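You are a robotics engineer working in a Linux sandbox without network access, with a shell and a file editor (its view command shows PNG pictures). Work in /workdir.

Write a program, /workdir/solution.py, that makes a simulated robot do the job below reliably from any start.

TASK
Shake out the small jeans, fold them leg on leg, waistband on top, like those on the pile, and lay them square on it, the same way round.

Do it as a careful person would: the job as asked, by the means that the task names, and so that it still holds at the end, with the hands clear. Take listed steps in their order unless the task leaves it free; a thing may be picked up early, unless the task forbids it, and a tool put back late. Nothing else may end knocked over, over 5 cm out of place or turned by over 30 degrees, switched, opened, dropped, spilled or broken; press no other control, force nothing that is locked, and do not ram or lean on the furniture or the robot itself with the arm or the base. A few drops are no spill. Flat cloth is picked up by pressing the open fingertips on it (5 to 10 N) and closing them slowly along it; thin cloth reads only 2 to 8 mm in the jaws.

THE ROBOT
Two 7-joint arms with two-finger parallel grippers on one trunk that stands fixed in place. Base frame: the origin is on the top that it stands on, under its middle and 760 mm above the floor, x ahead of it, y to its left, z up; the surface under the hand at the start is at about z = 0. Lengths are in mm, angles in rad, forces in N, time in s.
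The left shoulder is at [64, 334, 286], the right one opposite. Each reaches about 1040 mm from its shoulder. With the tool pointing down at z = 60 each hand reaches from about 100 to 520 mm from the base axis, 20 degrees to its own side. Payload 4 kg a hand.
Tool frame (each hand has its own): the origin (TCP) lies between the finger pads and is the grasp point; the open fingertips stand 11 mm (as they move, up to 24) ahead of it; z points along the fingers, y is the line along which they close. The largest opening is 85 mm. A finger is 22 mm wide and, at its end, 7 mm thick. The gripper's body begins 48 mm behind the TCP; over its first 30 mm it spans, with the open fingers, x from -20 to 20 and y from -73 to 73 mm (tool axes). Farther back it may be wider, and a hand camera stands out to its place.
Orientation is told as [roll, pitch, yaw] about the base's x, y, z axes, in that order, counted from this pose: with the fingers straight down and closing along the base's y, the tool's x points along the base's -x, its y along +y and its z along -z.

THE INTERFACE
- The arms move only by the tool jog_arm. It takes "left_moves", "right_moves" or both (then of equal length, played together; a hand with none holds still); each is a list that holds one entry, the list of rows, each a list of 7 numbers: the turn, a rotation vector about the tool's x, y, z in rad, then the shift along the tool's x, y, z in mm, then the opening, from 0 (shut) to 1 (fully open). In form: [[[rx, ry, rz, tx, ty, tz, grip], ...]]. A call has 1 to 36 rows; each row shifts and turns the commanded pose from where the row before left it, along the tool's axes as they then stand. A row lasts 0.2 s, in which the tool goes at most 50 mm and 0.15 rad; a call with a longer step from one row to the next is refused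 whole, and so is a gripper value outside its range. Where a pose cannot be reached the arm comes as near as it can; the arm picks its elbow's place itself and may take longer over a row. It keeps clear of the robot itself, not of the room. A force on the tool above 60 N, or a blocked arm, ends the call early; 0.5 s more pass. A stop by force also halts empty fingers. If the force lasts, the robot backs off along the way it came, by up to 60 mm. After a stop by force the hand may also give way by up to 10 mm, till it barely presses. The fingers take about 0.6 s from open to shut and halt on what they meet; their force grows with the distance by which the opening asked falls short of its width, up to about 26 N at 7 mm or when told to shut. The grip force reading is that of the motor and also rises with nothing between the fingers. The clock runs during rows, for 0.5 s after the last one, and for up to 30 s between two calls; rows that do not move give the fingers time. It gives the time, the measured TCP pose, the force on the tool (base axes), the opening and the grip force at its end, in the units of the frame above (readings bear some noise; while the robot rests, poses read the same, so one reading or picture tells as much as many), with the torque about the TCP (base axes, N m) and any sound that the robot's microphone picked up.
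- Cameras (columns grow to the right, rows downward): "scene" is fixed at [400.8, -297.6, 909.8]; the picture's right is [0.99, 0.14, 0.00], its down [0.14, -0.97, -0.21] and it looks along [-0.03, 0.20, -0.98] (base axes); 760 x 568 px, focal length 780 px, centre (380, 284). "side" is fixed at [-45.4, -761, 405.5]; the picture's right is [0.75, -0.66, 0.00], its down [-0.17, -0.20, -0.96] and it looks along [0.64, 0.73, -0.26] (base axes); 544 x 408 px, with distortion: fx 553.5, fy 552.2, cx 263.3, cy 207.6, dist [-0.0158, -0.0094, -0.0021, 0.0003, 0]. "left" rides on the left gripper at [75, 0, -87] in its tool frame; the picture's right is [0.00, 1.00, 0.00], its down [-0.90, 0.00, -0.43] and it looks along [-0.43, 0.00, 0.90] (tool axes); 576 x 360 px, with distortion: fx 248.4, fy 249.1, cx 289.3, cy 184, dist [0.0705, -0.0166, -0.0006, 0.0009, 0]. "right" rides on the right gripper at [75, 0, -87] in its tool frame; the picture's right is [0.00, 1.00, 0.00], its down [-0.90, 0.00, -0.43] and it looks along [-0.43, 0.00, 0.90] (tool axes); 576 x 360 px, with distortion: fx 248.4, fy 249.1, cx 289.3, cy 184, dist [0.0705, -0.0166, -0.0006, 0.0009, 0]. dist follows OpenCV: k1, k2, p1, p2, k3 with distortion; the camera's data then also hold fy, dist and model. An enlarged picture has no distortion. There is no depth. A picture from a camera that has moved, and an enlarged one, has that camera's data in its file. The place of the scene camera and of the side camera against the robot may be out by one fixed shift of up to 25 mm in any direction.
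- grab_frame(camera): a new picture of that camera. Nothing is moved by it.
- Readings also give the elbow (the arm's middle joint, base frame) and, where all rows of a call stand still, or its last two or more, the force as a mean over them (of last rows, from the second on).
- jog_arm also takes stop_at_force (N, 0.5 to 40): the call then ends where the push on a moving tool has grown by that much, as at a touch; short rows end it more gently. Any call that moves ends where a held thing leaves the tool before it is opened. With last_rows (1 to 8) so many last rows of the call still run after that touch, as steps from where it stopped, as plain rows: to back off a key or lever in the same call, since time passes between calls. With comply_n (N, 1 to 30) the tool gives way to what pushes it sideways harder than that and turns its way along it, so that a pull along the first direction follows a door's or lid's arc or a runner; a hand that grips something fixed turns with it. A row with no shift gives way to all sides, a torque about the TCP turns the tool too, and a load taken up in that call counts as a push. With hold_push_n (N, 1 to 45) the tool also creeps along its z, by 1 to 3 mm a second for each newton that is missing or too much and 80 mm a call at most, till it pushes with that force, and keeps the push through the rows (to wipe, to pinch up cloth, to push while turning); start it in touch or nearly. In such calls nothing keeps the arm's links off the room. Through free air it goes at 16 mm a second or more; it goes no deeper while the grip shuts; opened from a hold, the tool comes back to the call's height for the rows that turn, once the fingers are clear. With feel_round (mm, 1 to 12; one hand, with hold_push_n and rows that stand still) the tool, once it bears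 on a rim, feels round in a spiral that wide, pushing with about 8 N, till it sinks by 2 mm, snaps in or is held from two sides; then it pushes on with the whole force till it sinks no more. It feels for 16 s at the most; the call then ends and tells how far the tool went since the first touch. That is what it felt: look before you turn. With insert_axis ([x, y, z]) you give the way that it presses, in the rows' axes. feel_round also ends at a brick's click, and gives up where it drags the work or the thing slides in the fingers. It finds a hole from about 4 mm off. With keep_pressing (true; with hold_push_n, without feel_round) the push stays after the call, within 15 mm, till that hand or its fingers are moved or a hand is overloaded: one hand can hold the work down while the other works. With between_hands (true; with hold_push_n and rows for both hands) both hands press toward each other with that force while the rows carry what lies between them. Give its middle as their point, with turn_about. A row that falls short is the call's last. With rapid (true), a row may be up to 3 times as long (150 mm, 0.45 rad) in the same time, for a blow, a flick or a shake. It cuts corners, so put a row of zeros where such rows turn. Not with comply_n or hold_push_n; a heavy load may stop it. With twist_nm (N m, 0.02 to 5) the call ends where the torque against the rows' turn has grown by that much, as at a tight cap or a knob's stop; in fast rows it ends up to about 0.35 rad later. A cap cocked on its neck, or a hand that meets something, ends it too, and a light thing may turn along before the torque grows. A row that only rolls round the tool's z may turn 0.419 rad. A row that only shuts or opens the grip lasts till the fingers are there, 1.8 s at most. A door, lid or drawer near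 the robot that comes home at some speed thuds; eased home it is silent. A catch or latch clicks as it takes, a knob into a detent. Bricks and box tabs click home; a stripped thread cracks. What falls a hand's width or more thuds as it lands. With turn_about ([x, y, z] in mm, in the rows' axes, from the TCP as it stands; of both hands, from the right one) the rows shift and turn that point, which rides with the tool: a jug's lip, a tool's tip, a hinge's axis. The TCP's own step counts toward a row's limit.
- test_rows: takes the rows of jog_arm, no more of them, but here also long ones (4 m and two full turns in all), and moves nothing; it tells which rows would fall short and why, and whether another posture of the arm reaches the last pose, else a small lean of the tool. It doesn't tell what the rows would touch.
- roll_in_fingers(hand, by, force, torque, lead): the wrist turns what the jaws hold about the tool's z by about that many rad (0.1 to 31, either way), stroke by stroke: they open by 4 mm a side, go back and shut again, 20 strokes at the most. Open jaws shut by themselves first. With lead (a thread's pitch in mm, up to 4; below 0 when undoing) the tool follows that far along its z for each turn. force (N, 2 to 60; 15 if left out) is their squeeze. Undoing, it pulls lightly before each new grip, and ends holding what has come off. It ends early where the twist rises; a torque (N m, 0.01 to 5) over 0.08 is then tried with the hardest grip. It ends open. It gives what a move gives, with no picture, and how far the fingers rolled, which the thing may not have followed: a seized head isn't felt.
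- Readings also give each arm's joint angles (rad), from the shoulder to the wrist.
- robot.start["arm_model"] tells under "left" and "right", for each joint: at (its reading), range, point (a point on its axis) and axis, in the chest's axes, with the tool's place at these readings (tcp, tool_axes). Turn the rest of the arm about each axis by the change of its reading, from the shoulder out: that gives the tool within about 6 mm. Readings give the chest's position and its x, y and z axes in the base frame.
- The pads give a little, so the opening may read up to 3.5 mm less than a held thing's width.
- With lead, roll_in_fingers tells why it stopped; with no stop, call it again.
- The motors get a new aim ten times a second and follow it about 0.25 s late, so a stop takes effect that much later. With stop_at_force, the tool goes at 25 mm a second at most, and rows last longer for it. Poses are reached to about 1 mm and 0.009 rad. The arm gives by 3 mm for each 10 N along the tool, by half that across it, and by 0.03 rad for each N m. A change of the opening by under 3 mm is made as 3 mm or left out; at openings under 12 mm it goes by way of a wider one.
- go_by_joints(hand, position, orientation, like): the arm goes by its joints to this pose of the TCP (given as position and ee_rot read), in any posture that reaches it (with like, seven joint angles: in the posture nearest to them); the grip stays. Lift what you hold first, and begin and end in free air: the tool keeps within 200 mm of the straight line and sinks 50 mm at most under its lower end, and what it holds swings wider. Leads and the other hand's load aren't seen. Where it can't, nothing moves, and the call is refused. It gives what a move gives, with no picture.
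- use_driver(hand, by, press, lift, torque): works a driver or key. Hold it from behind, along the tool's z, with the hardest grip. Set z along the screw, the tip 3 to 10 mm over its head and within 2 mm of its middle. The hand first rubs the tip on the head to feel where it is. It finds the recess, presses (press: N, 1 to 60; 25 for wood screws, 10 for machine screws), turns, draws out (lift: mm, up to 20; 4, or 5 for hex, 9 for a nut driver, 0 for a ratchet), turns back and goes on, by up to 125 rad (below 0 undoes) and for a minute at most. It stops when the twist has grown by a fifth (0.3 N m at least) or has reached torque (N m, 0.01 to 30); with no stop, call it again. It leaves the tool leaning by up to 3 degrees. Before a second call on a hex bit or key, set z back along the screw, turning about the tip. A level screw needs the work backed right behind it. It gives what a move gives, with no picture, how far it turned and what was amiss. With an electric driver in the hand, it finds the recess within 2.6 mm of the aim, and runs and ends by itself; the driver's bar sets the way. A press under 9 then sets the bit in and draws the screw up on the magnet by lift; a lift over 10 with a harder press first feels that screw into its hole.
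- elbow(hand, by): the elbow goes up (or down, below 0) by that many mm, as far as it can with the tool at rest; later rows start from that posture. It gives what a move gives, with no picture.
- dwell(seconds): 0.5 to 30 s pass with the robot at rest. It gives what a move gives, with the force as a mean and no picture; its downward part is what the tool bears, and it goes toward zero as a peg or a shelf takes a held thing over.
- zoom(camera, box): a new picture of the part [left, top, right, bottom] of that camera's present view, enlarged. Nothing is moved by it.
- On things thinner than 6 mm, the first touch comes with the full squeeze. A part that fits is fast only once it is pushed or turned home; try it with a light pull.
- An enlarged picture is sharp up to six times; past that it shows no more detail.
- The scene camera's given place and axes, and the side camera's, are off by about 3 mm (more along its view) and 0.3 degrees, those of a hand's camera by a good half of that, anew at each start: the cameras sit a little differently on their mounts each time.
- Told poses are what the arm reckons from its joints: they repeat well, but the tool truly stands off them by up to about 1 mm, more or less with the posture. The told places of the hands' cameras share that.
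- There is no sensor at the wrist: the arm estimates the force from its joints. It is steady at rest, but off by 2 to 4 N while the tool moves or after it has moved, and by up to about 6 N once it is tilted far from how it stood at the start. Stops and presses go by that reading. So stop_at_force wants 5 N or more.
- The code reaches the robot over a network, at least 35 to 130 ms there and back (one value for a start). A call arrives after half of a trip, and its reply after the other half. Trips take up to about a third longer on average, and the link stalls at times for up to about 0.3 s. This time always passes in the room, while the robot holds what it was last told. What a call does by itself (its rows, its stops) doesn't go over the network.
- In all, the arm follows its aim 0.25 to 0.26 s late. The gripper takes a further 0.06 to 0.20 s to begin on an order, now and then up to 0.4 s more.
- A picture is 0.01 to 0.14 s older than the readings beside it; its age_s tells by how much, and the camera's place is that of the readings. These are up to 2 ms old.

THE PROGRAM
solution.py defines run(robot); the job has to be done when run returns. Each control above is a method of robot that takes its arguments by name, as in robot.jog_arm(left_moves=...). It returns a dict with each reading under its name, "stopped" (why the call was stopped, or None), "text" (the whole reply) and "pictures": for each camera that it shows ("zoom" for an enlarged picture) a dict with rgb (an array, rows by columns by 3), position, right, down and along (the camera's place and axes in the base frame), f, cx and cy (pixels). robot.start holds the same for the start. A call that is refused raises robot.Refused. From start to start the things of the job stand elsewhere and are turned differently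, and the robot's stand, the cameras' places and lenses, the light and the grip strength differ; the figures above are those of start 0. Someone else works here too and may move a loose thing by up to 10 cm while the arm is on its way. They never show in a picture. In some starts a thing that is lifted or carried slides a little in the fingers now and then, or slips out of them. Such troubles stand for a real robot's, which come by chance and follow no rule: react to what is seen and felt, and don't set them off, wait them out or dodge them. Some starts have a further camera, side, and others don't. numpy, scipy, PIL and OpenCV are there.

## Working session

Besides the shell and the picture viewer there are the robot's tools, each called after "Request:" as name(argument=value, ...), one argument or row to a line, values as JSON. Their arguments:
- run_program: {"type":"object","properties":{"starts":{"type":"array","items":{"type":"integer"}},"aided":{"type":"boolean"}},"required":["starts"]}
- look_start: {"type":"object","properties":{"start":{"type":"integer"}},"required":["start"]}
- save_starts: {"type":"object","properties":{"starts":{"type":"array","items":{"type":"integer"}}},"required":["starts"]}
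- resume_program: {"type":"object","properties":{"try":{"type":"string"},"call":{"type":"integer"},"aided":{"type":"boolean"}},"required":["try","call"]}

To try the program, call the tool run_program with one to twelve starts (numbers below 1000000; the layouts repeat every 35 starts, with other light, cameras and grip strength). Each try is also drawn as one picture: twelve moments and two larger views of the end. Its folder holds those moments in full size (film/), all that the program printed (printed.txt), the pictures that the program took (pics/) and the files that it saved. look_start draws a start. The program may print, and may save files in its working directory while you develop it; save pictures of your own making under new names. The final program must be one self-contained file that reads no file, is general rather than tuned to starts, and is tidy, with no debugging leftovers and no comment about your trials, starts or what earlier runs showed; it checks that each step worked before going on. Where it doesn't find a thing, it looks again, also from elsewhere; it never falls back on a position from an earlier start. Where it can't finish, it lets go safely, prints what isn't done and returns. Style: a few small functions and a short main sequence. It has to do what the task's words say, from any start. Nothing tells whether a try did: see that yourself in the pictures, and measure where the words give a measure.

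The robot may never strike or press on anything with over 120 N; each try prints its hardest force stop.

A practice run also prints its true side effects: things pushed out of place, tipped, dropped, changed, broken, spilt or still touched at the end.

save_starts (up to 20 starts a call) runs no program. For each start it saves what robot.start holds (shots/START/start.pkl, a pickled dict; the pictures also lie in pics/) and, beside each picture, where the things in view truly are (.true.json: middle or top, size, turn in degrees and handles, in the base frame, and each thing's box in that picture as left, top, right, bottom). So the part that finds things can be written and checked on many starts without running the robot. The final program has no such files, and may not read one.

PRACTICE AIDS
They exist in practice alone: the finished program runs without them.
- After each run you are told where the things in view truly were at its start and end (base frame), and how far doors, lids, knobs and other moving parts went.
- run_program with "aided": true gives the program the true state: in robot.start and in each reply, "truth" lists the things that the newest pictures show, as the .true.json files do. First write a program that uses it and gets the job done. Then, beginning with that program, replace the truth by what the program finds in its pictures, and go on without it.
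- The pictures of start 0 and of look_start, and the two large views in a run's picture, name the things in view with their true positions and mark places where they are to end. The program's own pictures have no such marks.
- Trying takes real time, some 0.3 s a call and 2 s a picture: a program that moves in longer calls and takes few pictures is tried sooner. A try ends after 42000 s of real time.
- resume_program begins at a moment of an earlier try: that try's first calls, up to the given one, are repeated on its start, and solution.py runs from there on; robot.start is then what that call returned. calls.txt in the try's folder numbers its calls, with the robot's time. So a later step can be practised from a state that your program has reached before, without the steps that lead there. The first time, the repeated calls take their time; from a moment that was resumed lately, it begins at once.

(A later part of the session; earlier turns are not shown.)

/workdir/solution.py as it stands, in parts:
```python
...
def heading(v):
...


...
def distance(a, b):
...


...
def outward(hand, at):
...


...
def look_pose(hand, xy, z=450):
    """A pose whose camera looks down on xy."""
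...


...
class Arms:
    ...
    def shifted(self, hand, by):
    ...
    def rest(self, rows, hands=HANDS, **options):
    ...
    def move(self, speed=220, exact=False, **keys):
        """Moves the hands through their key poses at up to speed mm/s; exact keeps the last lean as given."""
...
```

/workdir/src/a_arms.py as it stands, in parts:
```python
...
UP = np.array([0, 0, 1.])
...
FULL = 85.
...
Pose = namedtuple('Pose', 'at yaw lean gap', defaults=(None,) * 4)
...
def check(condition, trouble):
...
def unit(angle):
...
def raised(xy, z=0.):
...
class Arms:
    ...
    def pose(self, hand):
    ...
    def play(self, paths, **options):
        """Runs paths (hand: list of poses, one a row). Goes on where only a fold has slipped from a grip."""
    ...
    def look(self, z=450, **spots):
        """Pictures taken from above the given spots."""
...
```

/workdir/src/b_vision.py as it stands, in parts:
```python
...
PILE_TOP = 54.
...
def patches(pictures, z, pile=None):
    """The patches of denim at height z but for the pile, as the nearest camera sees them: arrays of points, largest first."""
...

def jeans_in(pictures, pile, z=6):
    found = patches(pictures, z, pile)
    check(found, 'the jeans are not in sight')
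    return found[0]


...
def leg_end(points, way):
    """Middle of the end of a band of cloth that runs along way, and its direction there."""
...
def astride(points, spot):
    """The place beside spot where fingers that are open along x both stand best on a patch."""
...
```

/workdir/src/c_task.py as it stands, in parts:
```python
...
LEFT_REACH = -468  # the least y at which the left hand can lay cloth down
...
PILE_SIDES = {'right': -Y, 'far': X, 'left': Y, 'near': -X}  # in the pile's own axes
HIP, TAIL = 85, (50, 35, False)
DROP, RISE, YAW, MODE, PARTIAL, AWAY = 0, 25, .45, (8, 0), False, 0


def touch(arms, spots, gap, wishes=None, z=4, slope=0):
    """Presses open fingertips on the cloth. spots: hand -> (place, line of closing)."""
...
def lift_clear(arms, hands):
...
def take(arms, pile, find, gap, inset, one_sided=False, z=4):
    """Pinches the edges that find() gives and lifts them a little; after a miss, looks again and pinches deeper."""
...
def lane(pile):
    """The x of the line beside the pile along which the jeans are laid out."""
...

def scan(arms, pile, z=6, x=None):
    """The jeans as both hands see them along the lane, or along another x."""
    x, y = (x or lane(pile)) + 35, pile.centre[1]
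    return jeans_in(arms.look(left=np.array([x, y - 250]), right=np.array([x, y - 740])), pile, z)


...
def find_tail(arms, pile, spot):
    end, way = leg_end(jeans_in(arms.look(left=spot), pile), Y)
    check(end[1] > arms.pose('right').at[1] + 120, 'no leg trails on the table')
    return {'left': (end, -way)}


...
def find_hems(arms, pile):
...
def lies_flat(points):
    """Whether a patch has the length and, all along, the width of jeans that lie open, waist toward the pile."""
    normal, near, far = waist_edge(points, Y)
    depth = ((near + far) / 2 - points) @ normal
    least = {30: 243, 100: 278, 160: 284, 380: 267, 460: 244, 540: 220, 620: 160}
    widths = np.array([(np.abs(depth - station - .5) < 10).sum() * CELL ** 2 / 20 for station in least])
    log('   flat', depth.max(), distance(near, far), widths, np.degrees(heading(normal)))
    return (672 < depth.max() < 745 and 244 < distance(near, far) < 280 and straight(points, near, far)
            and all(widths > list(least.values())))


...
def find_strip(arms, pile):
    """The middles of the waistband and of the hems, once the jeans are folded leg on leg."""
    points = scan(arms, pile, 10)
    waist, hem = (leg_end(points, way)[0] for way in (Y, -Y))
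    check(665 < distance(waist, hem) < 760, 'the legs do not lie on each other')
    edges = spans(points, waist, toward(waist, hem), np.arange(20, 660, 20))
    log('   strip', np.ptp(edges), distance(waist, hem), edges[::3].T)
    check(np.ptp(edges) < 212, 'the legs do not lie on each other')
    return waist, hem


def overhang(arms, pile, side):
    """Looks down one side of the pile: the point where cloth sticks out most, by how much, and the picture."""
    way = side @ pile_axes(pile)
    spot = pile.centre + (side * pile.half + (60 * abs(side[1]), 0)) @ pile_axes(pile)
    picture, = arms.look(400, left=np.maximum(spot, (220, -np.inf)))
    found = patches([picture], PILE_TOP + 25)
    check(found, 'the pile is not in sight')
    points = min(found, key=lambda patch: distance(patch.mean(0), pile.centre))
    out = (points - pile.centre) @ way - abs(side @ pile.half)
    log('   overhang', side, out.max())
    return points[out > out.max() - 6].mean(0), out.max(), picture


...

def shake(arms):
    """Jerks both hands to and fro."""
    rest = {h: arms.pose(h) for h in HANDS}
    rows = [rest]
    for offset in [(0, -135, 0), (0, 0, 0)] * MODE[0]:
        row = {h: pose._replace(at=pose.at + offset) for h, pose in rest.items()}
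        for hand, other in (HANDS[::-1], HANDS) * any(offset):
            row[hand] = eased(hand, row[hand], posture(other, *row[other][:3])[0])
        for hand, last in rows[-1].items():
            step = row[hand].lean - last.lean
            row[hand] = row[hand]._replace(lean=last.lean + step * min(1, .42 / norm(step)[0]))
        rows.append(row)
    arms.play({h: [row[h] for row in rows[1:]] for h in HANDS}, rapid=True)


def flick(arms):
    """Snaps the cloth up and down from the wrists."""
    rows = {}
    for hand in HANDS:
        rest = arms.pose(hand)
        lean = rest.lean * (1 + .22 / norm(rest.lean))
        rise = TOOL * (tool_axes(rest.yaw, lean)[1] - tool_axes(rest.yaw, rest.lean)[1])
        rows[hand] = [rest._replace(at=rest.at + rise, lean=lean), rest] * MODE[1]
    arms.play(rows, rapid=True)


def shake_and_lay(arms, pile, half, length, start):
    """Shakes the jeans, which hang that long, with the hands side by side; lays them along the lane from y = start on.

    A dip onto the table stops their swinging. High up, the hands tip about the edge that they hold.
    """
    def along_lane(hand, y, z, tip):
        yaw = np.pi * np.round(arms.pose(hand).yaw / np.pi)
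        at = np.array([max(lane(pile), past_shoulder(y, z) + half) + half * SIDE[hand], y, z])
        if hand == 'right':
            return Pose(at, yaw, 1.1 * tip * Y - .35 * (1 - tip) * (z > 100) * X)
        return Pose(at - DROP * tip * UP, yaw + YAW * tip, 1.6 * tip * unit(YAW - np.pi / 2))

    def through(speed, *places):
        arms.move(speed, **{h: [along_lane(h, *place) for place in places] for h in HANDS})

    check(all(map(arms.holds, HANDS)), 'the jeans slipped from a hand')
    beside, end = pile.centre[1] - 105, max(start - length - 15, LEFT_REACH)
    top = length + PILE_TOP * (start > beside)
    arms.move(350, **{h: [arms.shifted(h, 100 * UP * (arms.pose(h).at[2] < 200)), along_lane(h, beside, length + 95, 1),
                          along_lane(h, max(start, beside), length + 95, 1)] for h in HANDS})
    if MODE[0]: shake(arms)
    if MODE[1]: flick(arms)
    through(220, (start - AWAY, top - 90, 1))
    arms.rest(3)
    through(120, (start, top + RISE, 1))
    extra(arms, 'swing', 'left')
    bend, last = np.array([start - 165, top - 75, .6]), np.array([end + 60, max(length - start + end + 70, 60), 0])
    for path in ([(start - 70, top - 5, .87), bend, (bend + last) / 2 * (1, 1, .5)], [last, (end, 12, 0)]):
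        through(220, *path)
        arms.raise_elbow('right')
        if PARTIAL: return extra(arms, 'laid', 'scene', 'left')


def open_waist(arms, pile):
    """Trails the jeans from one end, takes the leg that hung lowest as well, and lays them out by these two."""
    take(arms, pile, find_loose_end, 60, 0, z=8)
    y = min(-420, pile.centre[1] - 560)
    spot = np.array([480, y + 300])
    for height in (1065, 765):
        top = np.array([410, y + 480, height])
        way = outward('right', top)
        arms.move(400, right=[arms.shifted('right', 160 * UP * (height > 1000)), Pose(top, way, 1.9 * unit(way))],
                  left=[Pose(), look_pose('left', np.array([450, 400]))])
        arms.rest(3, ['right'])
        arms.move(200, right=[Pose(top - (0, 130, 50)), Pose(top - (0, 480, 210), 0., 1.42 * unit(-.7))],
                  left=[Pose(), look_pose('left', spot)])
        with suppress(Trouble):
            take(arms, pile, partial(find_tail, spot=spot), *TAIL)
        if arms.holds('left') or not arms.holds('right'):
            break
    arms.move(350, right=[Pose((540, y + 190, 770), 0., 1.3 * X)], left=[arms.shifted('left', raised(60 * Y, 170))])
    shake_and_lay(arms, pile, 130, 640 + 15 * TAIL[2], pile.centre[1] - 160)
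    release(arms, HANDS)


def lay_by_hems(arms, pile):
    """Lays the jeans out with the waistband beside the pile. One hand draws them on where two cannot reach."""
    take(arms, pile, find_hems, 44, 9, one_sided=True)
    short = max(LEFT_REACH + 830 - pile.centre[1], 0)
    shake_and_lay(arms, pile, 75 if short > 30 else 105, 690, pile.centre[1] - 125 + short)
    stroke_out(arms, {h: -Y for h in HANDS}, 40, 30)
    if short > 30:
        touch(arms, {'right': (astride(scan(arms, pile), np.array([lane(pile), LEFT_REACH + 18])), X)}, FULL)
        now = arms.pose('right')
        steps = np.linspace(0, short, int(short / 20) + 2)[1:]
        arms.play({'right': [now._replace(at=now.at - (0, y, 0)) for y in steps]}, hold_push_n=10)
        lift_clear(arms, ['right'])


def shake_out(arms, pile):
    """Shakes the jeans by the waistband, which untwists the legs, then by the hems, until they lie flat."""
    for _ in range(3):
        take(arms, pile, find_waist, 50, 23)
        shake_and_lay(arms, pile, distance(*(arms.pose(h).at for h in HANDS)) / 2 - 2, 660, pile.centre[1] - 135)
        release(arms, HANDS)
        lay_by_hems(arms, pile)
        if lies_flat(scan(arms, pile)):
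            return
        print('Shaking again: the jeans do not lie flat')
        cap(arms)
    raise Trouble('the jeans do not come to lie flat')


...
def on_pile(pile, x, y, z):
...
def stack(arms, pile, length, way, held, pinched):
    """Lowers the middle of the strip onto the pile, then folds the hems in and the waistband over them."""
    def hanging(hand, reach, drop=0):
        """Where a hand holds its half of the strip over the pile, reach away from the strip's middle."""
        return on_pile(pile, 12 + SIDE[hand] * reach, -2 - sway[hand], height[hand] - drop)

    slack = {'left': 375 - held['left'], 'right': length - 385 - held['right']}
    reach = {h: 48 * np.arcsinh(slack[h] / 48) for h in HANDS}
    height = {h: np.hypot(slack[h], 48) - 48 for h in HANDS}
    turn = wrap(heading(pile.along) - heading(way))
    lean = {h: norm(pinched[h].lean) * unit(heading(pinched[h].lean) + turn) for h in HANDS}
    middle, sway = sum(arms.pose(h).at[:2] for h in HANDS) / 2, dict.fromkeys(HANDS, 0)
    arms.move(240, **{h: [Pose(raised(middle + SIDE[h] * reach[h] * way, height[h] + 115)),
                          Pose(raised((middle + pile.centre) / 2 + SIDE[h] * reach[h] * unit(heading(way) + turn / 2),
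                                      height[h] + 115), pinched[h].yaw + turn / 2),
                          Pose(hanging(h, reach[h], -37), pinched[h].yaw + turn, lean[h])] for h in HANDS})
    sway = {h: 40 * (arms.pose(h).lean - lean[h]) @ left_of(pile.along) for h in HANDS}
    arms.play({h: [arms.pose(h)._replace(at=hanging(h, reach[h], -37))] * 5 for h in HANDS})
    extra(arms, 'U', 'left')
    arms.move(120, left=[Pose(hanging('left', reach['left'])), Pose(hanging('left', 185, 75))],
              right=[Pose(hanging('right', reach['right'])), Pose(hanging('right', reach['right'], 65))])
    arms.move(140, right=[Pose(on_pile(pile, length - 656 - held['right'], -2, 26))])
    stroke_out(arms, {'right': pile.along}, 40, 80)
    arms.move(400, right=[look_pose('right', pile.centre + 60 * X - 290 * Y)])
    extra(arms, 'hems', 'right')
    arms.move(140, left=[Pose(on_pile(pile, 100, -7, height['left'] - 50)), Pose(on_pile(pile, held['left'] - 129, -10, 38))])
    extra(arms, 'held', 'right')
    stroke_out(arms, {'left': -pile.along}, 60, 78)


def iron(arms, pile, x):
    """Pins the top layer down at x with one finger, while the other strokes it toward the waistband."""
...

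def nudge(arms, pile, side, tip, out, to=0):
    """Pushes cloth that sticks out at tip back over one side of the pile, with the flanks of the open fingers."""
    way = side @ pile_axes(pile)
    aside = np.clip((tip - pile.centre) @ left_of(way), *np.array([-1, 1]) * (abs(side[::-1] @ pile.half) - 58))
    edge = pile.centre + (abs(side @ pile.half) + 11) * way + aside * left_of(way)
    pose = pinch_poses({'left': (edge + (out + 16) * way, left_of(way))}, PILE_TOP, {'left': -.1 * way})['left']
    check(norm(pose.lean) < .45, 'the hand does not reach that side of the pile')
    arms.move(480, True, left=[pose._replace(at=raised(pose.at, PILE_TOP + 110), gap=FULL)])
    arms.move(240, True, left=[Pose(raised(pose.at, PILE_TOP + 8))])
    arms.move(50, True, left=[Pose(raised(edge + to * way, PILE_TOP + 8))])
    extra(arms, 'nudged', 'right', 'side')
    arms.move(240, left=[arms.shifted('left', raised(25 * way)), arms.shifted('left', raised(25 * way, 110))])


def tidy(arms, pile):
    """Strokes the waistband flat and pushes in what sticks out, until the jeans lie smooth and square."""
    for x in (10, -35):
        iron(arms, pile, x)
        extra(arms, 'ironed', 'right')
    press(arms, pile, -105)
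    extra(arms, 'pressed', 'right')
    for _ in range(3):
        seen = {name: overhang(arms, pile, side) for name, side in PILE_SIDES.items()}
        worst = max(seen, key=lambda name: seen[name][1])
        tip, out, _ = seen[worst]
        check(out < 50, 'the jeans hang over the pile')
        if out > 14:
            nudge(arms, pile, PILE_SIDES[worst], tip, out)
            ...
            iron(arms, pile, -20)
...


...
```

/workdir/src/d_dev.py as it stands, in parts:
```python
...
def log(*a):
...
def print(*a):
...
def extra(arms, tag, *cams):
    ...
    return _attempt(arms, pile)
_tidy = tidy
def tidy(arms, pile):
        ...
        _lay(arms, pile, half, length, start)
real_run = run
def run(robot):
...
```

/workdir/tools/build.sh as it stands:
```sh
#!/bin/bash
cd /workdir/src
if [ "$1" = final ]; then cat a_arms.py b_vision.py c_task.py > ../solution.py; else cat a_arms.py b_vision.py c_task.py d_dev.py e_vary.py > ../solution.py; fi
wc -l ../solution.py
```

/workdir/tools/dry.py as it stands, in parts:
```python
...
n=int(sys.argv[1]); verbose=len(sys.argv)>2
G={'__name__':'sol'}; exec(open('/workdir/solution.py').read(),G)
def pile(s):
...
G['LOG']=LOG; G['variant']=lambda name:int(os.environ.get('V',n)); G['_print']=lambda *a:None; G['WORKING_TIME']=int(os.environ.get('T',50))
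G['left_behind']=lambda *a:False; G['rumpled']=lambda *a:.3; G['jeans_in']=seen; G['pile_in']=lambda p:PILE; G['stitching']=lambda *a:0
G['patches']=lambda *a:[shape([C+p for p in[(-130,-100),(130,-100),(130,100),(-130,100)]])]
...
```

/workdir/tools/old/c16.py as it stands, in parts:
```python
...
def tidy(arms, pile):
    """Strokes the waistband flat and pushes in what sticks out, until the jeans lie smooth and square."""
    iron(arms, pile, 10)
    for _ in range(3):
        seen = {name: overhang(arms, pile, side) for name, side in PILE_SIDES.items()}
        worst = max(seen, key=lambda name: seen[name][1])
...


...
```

View /workdir/viz/a.png

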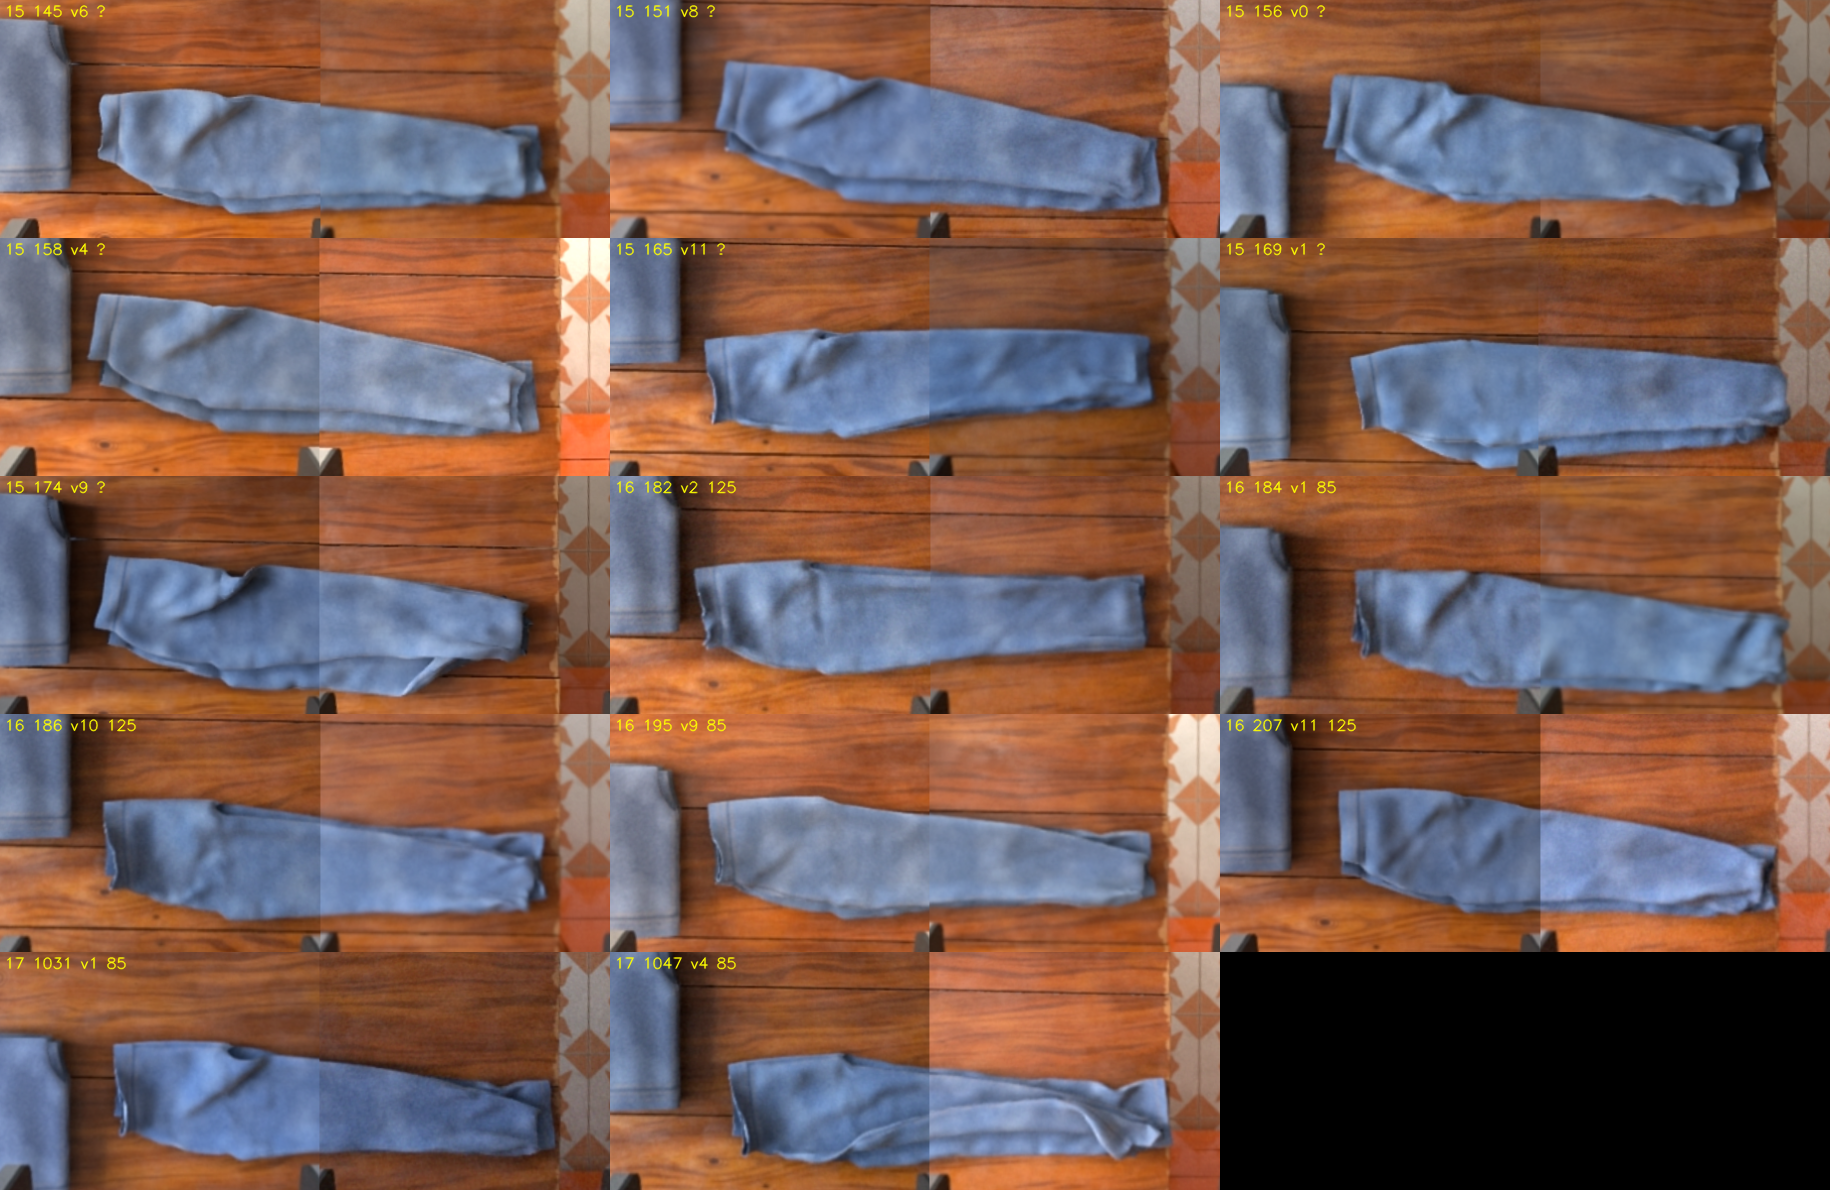

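```bash
cd /workdir; for r in runs/01[2-7]_*; do grep -oE 'pile_in Pile\(centre=\(\[[^]]*' $r/log.txt 2>/dev/null | sed 's/.*\[//' | tail -n +2 | awk -F, -v r=$r 'NR==1{x=$1;y=$2} {d=($1-x)^2+($2-y)^2; if(d>100) print r,x,y,$1,$2}'; done
cp src/c_task.py tools/old/c17.py; cp src/d_dev.py tools/old/d17.py; cp src/b_vision.py tools/old/b17.py; cp src/a_arms.py tools/old/a17.py
python3 - <<'E'
import re
p='/workdir/src/c_task.py'; s=open(p).read()
def rep(a,b,n=1):
    global s
    assert s.count(a)>=1,a
    s=s.replace(a,b)
s=re.sub(r'\n *(log|extra|cap)\(.*','',s)
rep("""HIP, TAIL = 85, (50, 35, False)
DROP, RISE, YAW, MODE, PARTIAL, AWAY = 0, 25, .45, (8, 0), False, 0
""","""HIP = 105  # how far below the waistband the far half is taken to be folded over
""")
rep('''def scan(arms, pile, z=6, x=None):
    """The jeans as both hands see them along the lane, or along another x."""
    x, y = (x or lane(pile)) + 35, pile.centre[1]
    return jeans_in(arms.look(left=np.array([x, y - 250]), right=np.array([x, y - 740])), pile, z)
''','''def look_along(arms, pile, x):
    """Both hands' pictures of the table beside the pile, along the line at x."""
    return arms.look(left=np.array([x + 35, pile.centre[1] - 250]), right=np.array([x + 35, pile.centre[1] - 740]))


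def scan(arms, pile, z=6, x=None):
    """The jeans as they lie along the lane, or along another x."""
    return denim_in(look_along(arms, pile, x or lane(pile)), z, pile)[0]
''')
rep("leg_end(jeans_in(arms.look(left=spot), pile), Y)","leg_end(denim_in(arms.look(left=spot), 6, pile)[0], Y)")
rep("""    found = patches([picture], PILE_TOP + 25)
    check(found, 'the pile is not in sight')
    points = min(found, key=""","""    points = min(denim_in([picture], PILE_TOP + 25), key=""")
rep('''def shake(arms):
    """Jerks both hands to and fro."""''','''def sway(arms):
    """Swings both hands to and fro."""''')
rep("* MODE[0]:","* 4:"); rep("rest] * MODE[1]","rest] * 6")
rep("def shake_and_lay(arms, pile, half, length, start):","def shake_and_lay(arms, pile, half, length, start, lower=20):")
rep('''    A dip onto the table stops their swinging. High up, the hands tip about the edge that they hold.
''','''    High up, the hands tip about the edge that they hold, and the left one stays that much lower.
    A dip onto the table stops the swinging.
''')
rep("Pose(at - DROP * tip * UP, yaw + YAW * tip, 1.6 * tip * unit(YAW - np.pi / 2))","Pose(at - lower * tip * UP, yaw + .45 * tip, 1.6 * tip * unit(.45 - np.pi / 2))")
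rep("""    if MODE[0]: shake(arms)
    if MODE[1]: flick(arms)
    through(220, (start - AWAY, top - 90, 1))""","""    sway(arms)
    flick(arms)
    through(220, (start, top - 90, 1))""")
rep("top + RISE","top + 45")
rep("\n        if PARTIAL: return extra(arms, 'laid', 'scene', 'left')","")
rep("take(arms, pile, partial(find_tail, spot=spot), *TAIL)","take(arms, pile, partial(find_tail, spot=spot), 50, 125)")
rep("Pose(top - (0, 480, 210), 0.","Pose(top - (0, 480, 235), 0.")
rep("shake_and_lay(arms, pile, 130, 640 + 15 * TAIL[2], pile.centre[1] - 160)","shake_and_lay(arms, pile, 130, 625, pile.centre[1] - 160, 70)")
rep('''def lay_by_hems(arms, pile):''','''def draw_on(arms, pile, length):
    """Presses a finger on each leg and slides the jeans away from the pile."""
    legs = np.vstack(denim_in(look_along(arms, pile, lane(pile)), 6))
    touch(arms, {'right': (astride(legs, np.array([lane(pile), LEFT_REACH + 22])), X)}, FULL)
    now = arms.pose('right')
    steps = np.linspace(0, length, int(length / 20) + 2)[1:]
    arms.play({'right': [now._replace(at=now.at - (0, y, 0)) for y in steps]}, hold_push_n=10)
    lift_clear(arms, ['right'])


def lay_by_hems(arms, pile):''')
i=s.index("        touch(arms, {'right': (astride(scan("); j=s.index("\n\ndef shake_out")
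s=s[:i]+"        draw_on(arms, pile, short)\n"+s[j:]
rep("- sway[hand], height","- drift[hand], height"); rep("middle, sway = ","middle, drift = "); rep("    sway = {h: 40","    drift = {h: 40")
rep("def nudge(arms, pile, side, tip, out, to=0):","def nudge(arms, pile, side, tip, out):"); rep("raised(edge + to * way, ","raised(edge, ")
rep("""    for x in (10, -35):
        iron(arms, pile, x)
""","""    iron(arms, pile, 10)
    iron(arms, pile, -35)
""")
open(p,'w').write(s)
p='/workdir/src/b_vision.py'; s=open(p).read()
rep('''def jeans_in(pictures, pile, z=6):
    found = patches(pictures, z, pile)
    check(found, 'the jeans are not in sight')
    return found[0]''','''def denim_in(pictures, z, pile=None):
    found = patches(pictures, z, pile)
    check(found, 'the jeans are not in sight')
    return found''')
open(p,'w').write(s)
E
sed -n '/^def past_shoulder/,/^def shake_out/p' src/c_task.py; cat tools/mock.py | head -120
```

```text
def past_shoulder(y, z):
    """The least x at which the right hand gets past its own shoulder."""
    x0, y0, _ = SHOULDER['right']
    return x0 + np.sqrt(max(min(z / 2, 310) ** 2 - (y - y0) ** 2, 0))


def sway(arms):
    """Swings both hands to and fro."""
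    rest = {h: arms.pose(h) for h in HANDS}
    rows = [rest]
    for offset in [(0, -135, 0), (0, 0, 0)] * 4:
        row = {h: pose._replace(at=pose.at + offset) for h, pose in rest.items()}
        for hand, other in (HANDS[::-1], HANDS) * any(offset):
            row[hand] = eased(hand, row[hand], posture(other, *row[other][:3])[0])
        for hand, last in rows[-1].items():
            step = row[hand].lean - last.lean
            row[hand] = row[hand]._replace(lean=last.lean + step * min(1, .42 / norm(step)[0]))
        rows.append(row)
    arms.play({h: [row[h] for row in rows[1:]] for h in HANDS}, rapid=True)


def flick(arms):
    """Snaps the cloth up and down from the wrists."""
    rows = {}
    for hand in HANDS:
        rest = arms.pose(hand)
        lean = rest.lean * (1 + .22 / norm(rest.lean))
        rise = TOOL * (tool_axes(rest.yaw, lean)[1] - tool_axes(rest.yaw, rest.lean)[1])
        rows[hand] = [rest._replace(at=rest.at + rise, lean=lean), rest] * 6
    arms.play(rows, rapid=True)


def shake_and_lay(arms, pile, half, length, start, lower=20):
    """Shakes the jeans, which hang that long, with the hands side by side; lays them along the lane from y = start on.

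    High up, the hands tip about the edge that they hold, and the left one stays that much lower.
    A dip onto the table stops the swinging.
    """
    def along_lane(hand, y, z, tip):
        yaw = np.pi * np.round(arms.pose(hand).yaw / np.pi)
        at = np.array([max(lane(pile), past_shoulder(y, z) + half) + half * SIDE[hand], y, z])
        if hand == 'right':
            return Pose(at, yaw, 1.1 * tip * Y - .35 * (1 - tip) * (z > 100) * X)
        return Pose(at - lower * tip * UP, yaw + .45 * tip, 1.6 * tip * unit(.45 - np.pi / 2))

    def through(speed, *places):
        arms.move(speed, **{h: [along_lane(h, *place) for place in places] for h in HANDS})

    check(all(map(arms.holds, HANDS)), 'the jeans slipped from a hand')
    beside, end = pile.centre[1] - 105, max(start - length - 15, LEFT_REACH)
    top = length + PILE_TOP * (start > beside)
    arms.move(350, **{h: [arms.shifted(h, 100 * UP * (arms.pose(h).at[2] < 200)), along_lane(h, beside, length + 95, 1),
                          along_lane(h, max(start, beside), length + 95, 1)] for h in HANDS})
    sway(arms)
    flick(arms)
    through(220, (start, top - 90, 1))
    arms.rest(3)
    through(120, (start, top + 45, 1))
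    bend, last = np.array([start - 165, top - 75, .6]), np.array([end + 60, max(length - start + end + 70, 60), 0])
    for path in ([(start - 70, top - 5, .87), bend, (bend + last) / 2 * (1, 1, .5)], [last, (end, 12, 0)]):
        through(220, *path)
        arms.raise_elbow('right')


def open_waist(arms, pile):
    """Trails the jeans from one end, takes the leg that hung lowest as well, and lays them out by these two."""
    take(arms, pile, find_loose_end, 60, 0, z=8)
    y = min(-420, pile.centre[1] - 560)
    spot = np.array([480, y + 300])
    for height in (1065, 765):
        top = np.array([410, y + 480, height])
        way = outward('right', top)
        arms.move(400, right=[arms.shifted('right', 160 * UP * (height > 1000)), Pose(top, way, 1.9 * unit(way))],
                  left=[Pose(), look_pose('left', np.array([450, 400]))])
        arms.rest(3, ['right'])
        arms.move(200, right=[Pose(top - (0, 130, 50)), Pose(top - (0, 480, 235), 0., 1.42 * unit(-.7))],
                  left=[Pose(), look_pose('left', spot)])
        with suppress(Trouble):
            take(arms, pile, partial(find_tail, spot=spot), 50, 125)
        if arms.holds('left') or not arms.holds('right'):
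            break
    arms.move(350, right=[Pose((540, y + 190, 770), 0., 1.3 * X)], left=[arms.shifted('left', raised(60 * Y, 170))])
    shake_and_lay(arms, pile, 130, 625, pile.centre[1] - 160, 70)
    release(arms, HANDS)


def draw_on(arms, pile, length):
    """Presses a finger on each leg and slides the jeans away from the pile."""
    legs = np.vstack(denim_in(look_along(arms, pile, lane(pile)), 6))
    touch(arms, {'right': (astride(legs, np.array([lane(pile), LEFT_REACH + 22])), X)}, FULL)
    now = arms.pose('right')
    steps = np.linspace(0, length, int(length / 20) + 2)[1:]
    arms.play({'right': [now._replace(at=now.at - (0, y, 0)) for y in steps]}, hold_push_n=10)
    lift_clear(arms, ['right'])


def lay_by_hems(arms, pile):
    """Lays the jeans out with the waistband beside the pile. One hand draws them on where two cannot reach."""
    take(arms, pile, find_hems, 44, 9, one_sided=True)
    short = max(LEFT_REACH + 830 - pile.centre[1], 0)
    shake_and_lay(arms, pile, 75 if short > 30 else 105, 690, pile.centre[1] - 125 + short)
    stroke_out(arms, {h: -Y for h in HANDS}, 40, 30)
    if short > 30:
        draw_on(arms, pile, short)


def shake_out(arms, pile):
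import sys,copy,numpy as np,json
sys.path.insert(0,'/workdir/tools')
from lib import *; from kin import Arm
class Mock:
    class Refused(Exception): pass
    def __init__(s,n):
        s.start=start(n); s.r=dict(s.start); s.arm={h:Arm(s.start,h) for h in('left','right')}
        s.q={h:np.array(s.start[h+'_joint angles']) for h in s.arm}; s.t=0; s.trace=[]; s.bad=[]; s.gapmin=1e9
        th={}
        for c in s.start['pictures']:
            for t in json.load(open(f'/workdir/shots/{n}/pics/000_{c}.true.json'))['things']: th[tuple(t['centre'])]=t
        s.start['truth']=list(th.values())
    def jog_arm(s,left_moves=None,right_moves=None,rapid=False,**kw):
        r=dict(s.r); k=3 if rapid else 1
        for h,m in(('left',left_moves),('right',right_moves)):
            if not m: continue
            assert len(m[0])<=36
            p=np.array(r[h+'_position']); R=Rot.from_euler('xyz',r[h+'_ee_rot']).as_matrix()@R0; n=len(m[0])
            for i,row in enumerate(m[0]):
                assert np.linalg.norm(row[3:6])<=50*k+1e-6 and np.linalg.norm(row[:3])<=.15*k+1e-6 and 0<=row[6]<=1,row
                p=p+R@row[3:6]; R=R@Rot.from_rotvec(row[:3]).as_matrix()
                q=s.q[h].copy(); q[2]*=.985
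                s.q[h],e=s.arm[h].ik(p,R,q)
                s.trace.append((round(s.t),h,*s.arm[h].fk(s.q[h])[2][3].round()))
                if e>.01: s.bad.append((round(s.t,1),h,i,round(float(e*300)),np.round(s.q[h],1).tolist()))
            r[h+'_position']=p.round(1).tolist(); r[h+'_ee_rot']=Rot.from_matrix(R@R0).as_euler('xyz').tolist()
            r[h+'_elbow']=s.arm[h].fk(s.q[h])[2][3].tolist(); r[h+'_joint angles']=s.q[h].tolist(); r[h+'_grip_width']=round(max(7,row[6]*85),1)
        s.t+=.2*n+.55; r['time_s']=s.t; s.r=r; return r
    def go_by_joints(s,hand,position,orientation,like):
        r=dict(s.r); s.q[hand],e=s.arm[hand].ik(np.array(position),Rot.from_euler('xyz',orientation).as_matrix()@R0,like); assert e<.01
        r[hand+'_elbow']=s.arm[hand].fk(s.q[hand])[2][3].tolist(); r[hand+'_position']=position; r[hand+'_ee_rot']=orientation; r[hand+'_joint angles']=s.q[hand].tolist(); s.t+=3; r['time_s']=s.t; s.r=r; return r
    def grab_frame(s,camera):
        return {'pictures':{camera:s.start['pictures'][camera]},'truth':[]}
    def dwell(s,seconds): s.t+=seconds; return s.r
    def elbow(s,hand,by): return s.r
```

```bash
cd /workdir; grep -hoE "= find_tail \{'left':\(\(\[[^]]*" runs/01[567]_*/log.txt | sed 's/.*\[//' | tr '\n' ' '; echo
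sed -i "s/check(end\[1\] > arms.pose('right').at\[1\] + 120, /check(end[1] > arms.pose('right').at[1] + 180, /" src/c_task.py
cat > tools/build.py <<'E'
import sys
src=lambda n:open('/workdir/src/'+n+'.py').read()
s=src('a_arms')+src('b_vision')+src('c_task')
if sys.argv[1:]!=['final']:
    def rep(a,b):
        global s
        assert s.count(a)==1,(a,s.count(a)); s=s.replace(a,b)
    rep("    bend, last = np.array([start - 165","    extra(arms, 'swing', 'left')\n    bend, last = np.array([start - 165")
    rep("    return (672 < depth.max()","    log('   flat', depth.max(), distance(near, far), widths, np.degrees(heading(normal)))\n    return (672 < depth.max()")
    rep("    check(np.ptp(edges) < 212","    log('   strip', np.ptp(edges), distance(waist, hem))\n    check(np.ptp(edges) < 212")
    rep("    return points[out > out.max() - 6]","    log('   overhang', side, out.max())\n    return points[out > out.max() - 6]")
    rep("    arms.move(120, left=[Pose(hanging(","    extra(arms, 'U', 'left')\n    arms.move(120, left=[Pose(hanging(")
    rep("    arms.move(140, left=[Pose(on_pile(pile, 100","    extra(arms, 'hems', 'right')\n    arms.move(140, left=[Pose(on_pile(pile, 100")
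    exec(open('/workdir/src/patch.py').read())
    s+=src('d_dev')+src('e_vary')
open('/workdir/solution.py','w').write(s); print(s.count('\n'),'lines')
E
printf '#!/bin/bash\npython3 /workdir/tools/build.py "$@"\n' > tools/build.sh
cat > src/patch.py <<'E'
i=s.index("        top = np.array([410, y + 480, height])"); j=s.index("        with suppress(Trouble):\n            take(arms, pile, partial(find_tail")
s=s[:i]+'''        for n, kind in enumerate(TRAILS if height > 1000 else 'A'):
            top, mid, end = {'A': ((410, 480), (410, 350), (410, 0)), 'B': ((500, 385), (405, 320), (410, -40)), 'C': ((330, 480), (430, 380), (410, 0))}[kind]
            top, mid, end = (np.array([p[0], y + p[1], height - d]) for p, d in ((top, 0), (mid, 50), (end, 235)))
            way = outward('right', top); log('trail', kind)
            arms.move(400, right=[arms.shifted('right', 160 * UP * (height > 1000) * (n == 0)), Pose(top, way, 1.9 * unit(way))],
                      left=[Pose(), look_pose('left', np.array([450, 400]))])
            arms.rest(3, ['right'])
            if len(TRAILS) > 1: extra(arms, 'top', 'left')
            arms.move(200, right=[Pose(mid), Pose(end, 0., 1.42 * unit(-.7))], left=[Pose(), look_pose('left', spot)])
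            if len(TRAILS) > 1: extra(arms, 'trail' + kind, 'left')
'''+s[j:]
rep("    take(arms, pile, find_hems, 44","    find_hems(arms, pile); raise TimeUp\n    take(arms, pile, find_hems, 44")
E
python3 - <<'E'
p='/workdir/src/d_dev.py'; s=open(p).read()
i=s.index("_tidy = tidy"); j=s.index("real_run = run")
s=s[:i]+s[j:]
open(p,'w').write(s)
E
cat > src/e_vary.py <<'E'

BATCH, REAL_CAP = 'b18', 300
def loosen(arms, pile): raise TimeUp
def vary(v):
    d = dict(TRAILS=('A', 'BCA', 'A', 'CB')[v % 4]); globals().update(d); return d
E
sed -i "s/G\['jeans_in'\]=seen/G['denim_in']=lambda p,z,pile=None:G['patches']() if z>50 else [seen()]/" tools/dry.py
tools/build.sh; for a in "0 3" "1 13" "3 7" "1 18" "3 23"; do set -- $a; V=$1 python3 tools/dry.py $2 & done; wait
```

```text
398.27,-184.80 400.59,-135.60 425.43,-105.65 416.46,-124.75 429.85,-130.88 392.10,-190.38 416.90,-128.32 418.41,-144.31 402.27,-73.61 402.01,-138.22 408.87,-139.81 399.02,-175.19 407.90,-103.71 403.74,-142.03 441.53,-133.27 416.75,-161.16 418.25,-127.36 429.94,-150.95 406.53,-156.48 431.81,-139.91 422.21,-122.57 478.86,-31.92 386.82,-141.94 408.76,-129.30 385.58,-178.75 406.24,-139.02 402.50,-136.16 433.29,-212.30 398.55,-242.98 400.31,-138.35 418.45,-125.44 413.64,-125.83 
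1112 lines
==== 3 [275. 414.]
#32 [54.6/5] open_waist.shake_and_lay.sway s0 l:[530,309,650] w7 L[34,-67] Y26 r:[270,309,720] w7 L[19,59] Y0 
#53 [88.5/10] shake_out.shake_and_lay.sway s0 l:[492,309,735] w7 L[40,-65] Y26 r:[308,309,755] w7 L[6,71] Y0 
>>> time up
[] 109 12
   elbow left wall gap 391.0 at 36.0
   elbow right wall gap 334.0 at 36.0 wardrobe 191.0 at 31.0
==== 7 [425. 164.]
#39 [61.7/7] open_waist.shake_and_lay.sway s0 l:[530,59,650] w7 L[32,-62] Y26 r:[270,59,720] w7 L[20,44] Y0 
#59 [94.9/13] shake_out.shake_and_lay.sway s0 l:[492,59,735] w7 L[32,-66] Y26 r:[308,59,755] w7 L[3,57] Y0 
>>> time up
[] 116 15
   elbow left wall gap 235.0 at 45.0
   elbow right wall gap 186.0 at 45.0 wardrobe 289.0 at 105.0
==== 13 [325. 414.]
#44 [69.7/11] open_waist.shake_and_lay.sway s0 l:[530,309,650] w7 L[34,-67] Y26 r:[270,309,720] w7 L[19,59] Y0 
#65 [103.6/14] shake_out.shake_and_lay.sway s0 l:[492,309,735] w7 L[40,-65] Y26 r:[308,309,755] w7 L[6,71] Y0 
>>> time up
[(39.8, 'right', 6, 10)] 125 16
   elbow left wall gap 335.0 at 52.0
   elbow right wall gap 286.0 at 74.0 wardrobe 108.0 at 44.0
==== 18 [425. 464.]
#44 [69.9/11] open_waist.shake_and_lay.sway s0 l:[530,359,650] w7 L[38,-67] Y26 r:[270,359,720] w7 L[19,64] Y0 
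#66 [103.8/15] shake_out.shake_and_lay.sway s0 l:[492,359,735] w7 L[48,-62] Y26 r:[308,359,755] w7 L[8,75] Y0 
>>> time up
[(39.8, 'right', 6, 17)] 125 17
   elbow left wall gap 235.0 at 52.0
   elbow right wall gap 198.0 at 36.0 wardrobe 7.0 at 44.0
==== 23 [225. 164.]
#39 [61.5/7] open_waist.shake_and_lay.sway s0 l:[480,59,650] w7 L[32,-62] Y26 r:[220,59,720] w7 L[20,44] Y0 
#59 [94.9/14] shake_out.shake_and_lay.sway s0 l:[444,59,735] w7 L[32,-66] Y26 r:[256,59,755] w7 L[1,55] Y0 
#65 [105.1/16] shake_out.shake_and_lay.move s13 l:[444,-272,406] w7 L[12,-39] Y4 r:[256,-272,409] w7 L[-8,7] Y0 
>>> time up
[(92.8, 'right', 0, 3)] 116 17
   elbow left wall gap 400.0 at 101.0
   elbow right wall gap 376.0 at 57.0 wardrobe 427.0 at 59.0
```

Request:
run_program(
  starts=[1053,1063,1070,1054,1071,1050,1062,1055],
  aided=true,
)

```text
start 1053: the program ran to its end; ended at 161 s after 73 calls; force stops 0; side effects: none; picture: runs/018_start1053/film.png
truly, at the start (base frame, mm): small blue jeans middle [449.0, -60.0, 27.0], its own corners (two of the hem, then the upper outer ends) [[464.0, -216.0, 19.0], [515.0, -113.0, 24.0], [519.0, 15.0, 10.0], [452.0, -82.0, 6.0]], the middle of its top edge [443.0, -19.0, 2.0], 26% lying open; folded small jeans middle [275.0, 414.0, 40.0], turned 91.0 degrees; folded small jeans middle [281.0, 418.0, 13.0], turned 89.0 degrees
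truly, at the end (base frame, mm): small blue jeans middle [389.0, -96.0, 10.0], its own corners (two of the hem, then the upper outer ends) [[260.0, 202.0, 9.0], [487.0, 247.0, 2.0], [500.0, -379.0, 34.0], [314.0, -405.0, 23.0]], the middle of its top edge [414.0, -331.0, 44.0], 80% lying open
time up

start 1063: the program ran to its end; ended at 178 s after 78 calls; force stops 0; side effects: none; picture: runs/018_start1063/film.png
truly, at the start (base frame, mm): small blue jeans middle [518.0, -37.0, 27.0], its own corners (two of the hem, then the upper outer ends) [[486.0, -190.0, 19.0], [565.0, -108.0, 24.0], [607.0, 13.0, 10.0], [514.0, -59.0, 6.0]], the middle of its top edge [525.0, 4.0, 2.0], 26% lying open; folded small jeans middle [325.0, 414.0, 40.0], turned 91.0 degrees; folded small jeans middle [332.0, 418.0, 13.0], turned 89.0 degrees
truly, at the end (base frame, mm): small blue jeans middle [406.0, -89.0, 7.0], its own corners (two of the hem, then the upper outer ends) [[304.0, 269.0, 20.0], [529.0, 244.0, 26.0], [509.0, -435.0, 24.0], [280.0, -411.0, 25.0]], the middle of its top edge [395.0, -420.0, 24.0], 86% lying open
time up

start 1070: the program ran to its end; ended at 154 s after 67 calls; force stops 0; side effects: none; picture: runs/018_start1070/film.png
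truly, at the start (base frame, mm): small blue jeans middle [533.0, -56.0, 27.0], its own corners (two of the hem, then the upper outer ends) [[560.0, -209.0, 19.0], [603.0, -104.0, 24.0], [598.0, 24.0, 10.0], [538.0, -77.0, 6.0]], the middle of its top edge [525.0, -15.0, 2.0], 26% lying open; folded small jeans middle [325.0, 364.0, 40.0], turned 91.0 degrees; folded small jeans middle [331.0, 368.0, 13.0], turned 89.0 degrees
truly, at the end (base frame, mm): small blue jeans middle [397.0, -152.0, 6.0], its own corners (two of the hem, then the upper outer ends) [[254.0, 191.0, 11.0], [504.0, 188.0, 3.0], [521.0, -477.0, 29.0], [281.0, -501.0, 24.0]], the middle of its top edge [403.0, -489.0, 26.0], 90% lying open
time up

start 1054: the program ran to its end; ended at 168 s after 73 calls; force stops 0; side effects: none; picture: runs/018_start1054/film.png
truly, at the start (base frame, mm): small blue jeans middle [485.0, -39.0, 27.0], its own corners (two of the hem, then the upper outer ends) [[498.0, -194.0, 19.0], [550.0, -92.0, 24.0], [556.0, 36.0, 10.0], [488.0, -60.0, 6.0]], the middle of its top edge [480.0, 3.0, 2.0], 26% lying open
truly, at the end (base frame, mm): small blue jeans middle [392.0, -152.0, 7.0], its own corners (two of the hem, then the upper outer ends) [[248.0, 185.0, 9.0], [529.0, 212.0, 2.0], [511.0, -477.0, 22.0], [289.0, -491.0, 27.0]], the middle of its top edge [398.0, -466.0, 27.0], 89% lying open
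time up

start 1071: the program ran to its end; ended at 157 s after 65 calls; force stops 0; side effects: none; picture: runs/018_start1071/film.png
truly, at the start (base frame, mm): small blue jeans middle [454.0, -111.0, 27.0], its own corners (two of the hem, then the upper outer ends) [[493.0, -262.0, 19.0], [527.0, -154.0, 24.0], [512.0, -26.0, 10.0], [460.0, -132.0, 6.0]], the middle of its top edge [442.0, -71.0, 2.0], 26% lying open; folded small jeans middle [275.0, 314.0, 40.0], turned 91.0 degrees; folded small jeans middle [282.0, 318.0, 13.0], turned 89.0 degrees
truly, at the end (base frame, mm): small blue jeans middle [395.0, -196.0, 9.0], its own corners (two of the hem, then the upper outer ends) [[266.0, 112.0, 9.0], [491.0, 131.0, 2.0], [512.0, -490.0, 27.0], [298.0, -498.0, 20.0]], the middle of its top edge [400.0, -469.0, 31.0], 80% lying open
time up

start 1050: the program ran to its end; ended at 161 s after 65 calls; force stops 0; side effects: none; picture: runs/018_start1050/film.png
truly, at the start (base frame, mm): small blue jeans middle [517.0, -310.0, 27.0], its own corners (two of the hem, then the upper outer ends) [[517.0, -466.0, 19.0], [577.0, -370.0, 24.0], [595.0, -243.0, 10.0], [518.0, -332.0, 6.0]], the middle of its top edge [516.0, -269.0, 2.0], 26% lying open; folded small jeans middle [325.0, 164.0, 40.0], turned 91.0 degrees; folded small jeans middle [332.0, 168.0, 13.0], turned 89.0 degrees
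truly, at the end (base frame, mm): small blue jeans middle [404.0, -317.0, 11.0], its own corners (two of the hem, then the upper outer ends) [[278.0, -22.0, 13.0], [500.0, 6.0, 16.0], [531.0, -435.0, 36.0], [291.0, -454.0, 43.0]], the middle of its top edge [402.0, -445.0, 23.0], 64% lying open
time up

start 1062: the program ran to its end; ended at 150 s after 62 calls; force stops 0; side effects: none; picture: runs/018_start1062/film.png
truly, at the start (base frame, mm): small blue jeans middle [598.0, -413.0, 27.0], its own corners (two of the hem, then the upper outer ends) [[581.0, -567.0, 19.0], [652.0, -478.0, 24.0], [683.0, -354.0, 10.0], [597.0, -434.0, 6.0]], the middle of its top edge [602.0, -371.0, 2.0], 26% lying open; folded small jeans middle [425.0, 64.0, 40.0], turned 91.0 degrees; folded small jeans middle [432.0, 68.0, 13.0], turned 89.0 degrees
truly, at the end (base frame, mm): small blue jeans middle [423.0, -396.0, 13.0], its own corners (two of the hem, then the upper outer ends) [[216.0, -478.0, 31.0], [511.0, -428.0, 16.0], [581.0, -146.0, 14.0], [341.0, -199.0, 23.0]], the middle of its top edge [459.0, -173.0, 2.0], 48% lying open
This attempt failed: a hand did not get to its place
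time up

start 1055: the program ran to its end; ended at 162 s after 67 calls; force stops 0; side effects: none; picture: runs/018_start1055/film.png
truly, at the start (base frame, mm): small blue jeans middle [558.0, -97.0, 27.0], its own corners (two of the hem, then the upper outer ends) [[548.0, -252.0, 19.0], [614.0, -160.0, 24.0], [640.0, -35.0, 10.0], [558.0, -119.0, 6.0]], the middle of its top edge [560.0, -55.0, 2.0], 26% lying open; folded small jeans middle [375.0, 364.0, 40.0], turned 91.0 degrees; folded small jeans middle [381.0, 368.0, 13.0], turned 89.0 degrees
truly, at the end (base frame, mm): small blue jeans middle [397.0, -150.0, 5.0], its own corners (two of the hem, then the upper outer ends) [[272.0, 208.0, 11.0], [534.0, 199.0, 2.0], [520.0, -495.0, 24.0], [279.0, -487.0, 24.0]], the middle of its top edge [391.0, -493.0, 23.0], 92% lying open
time up
```

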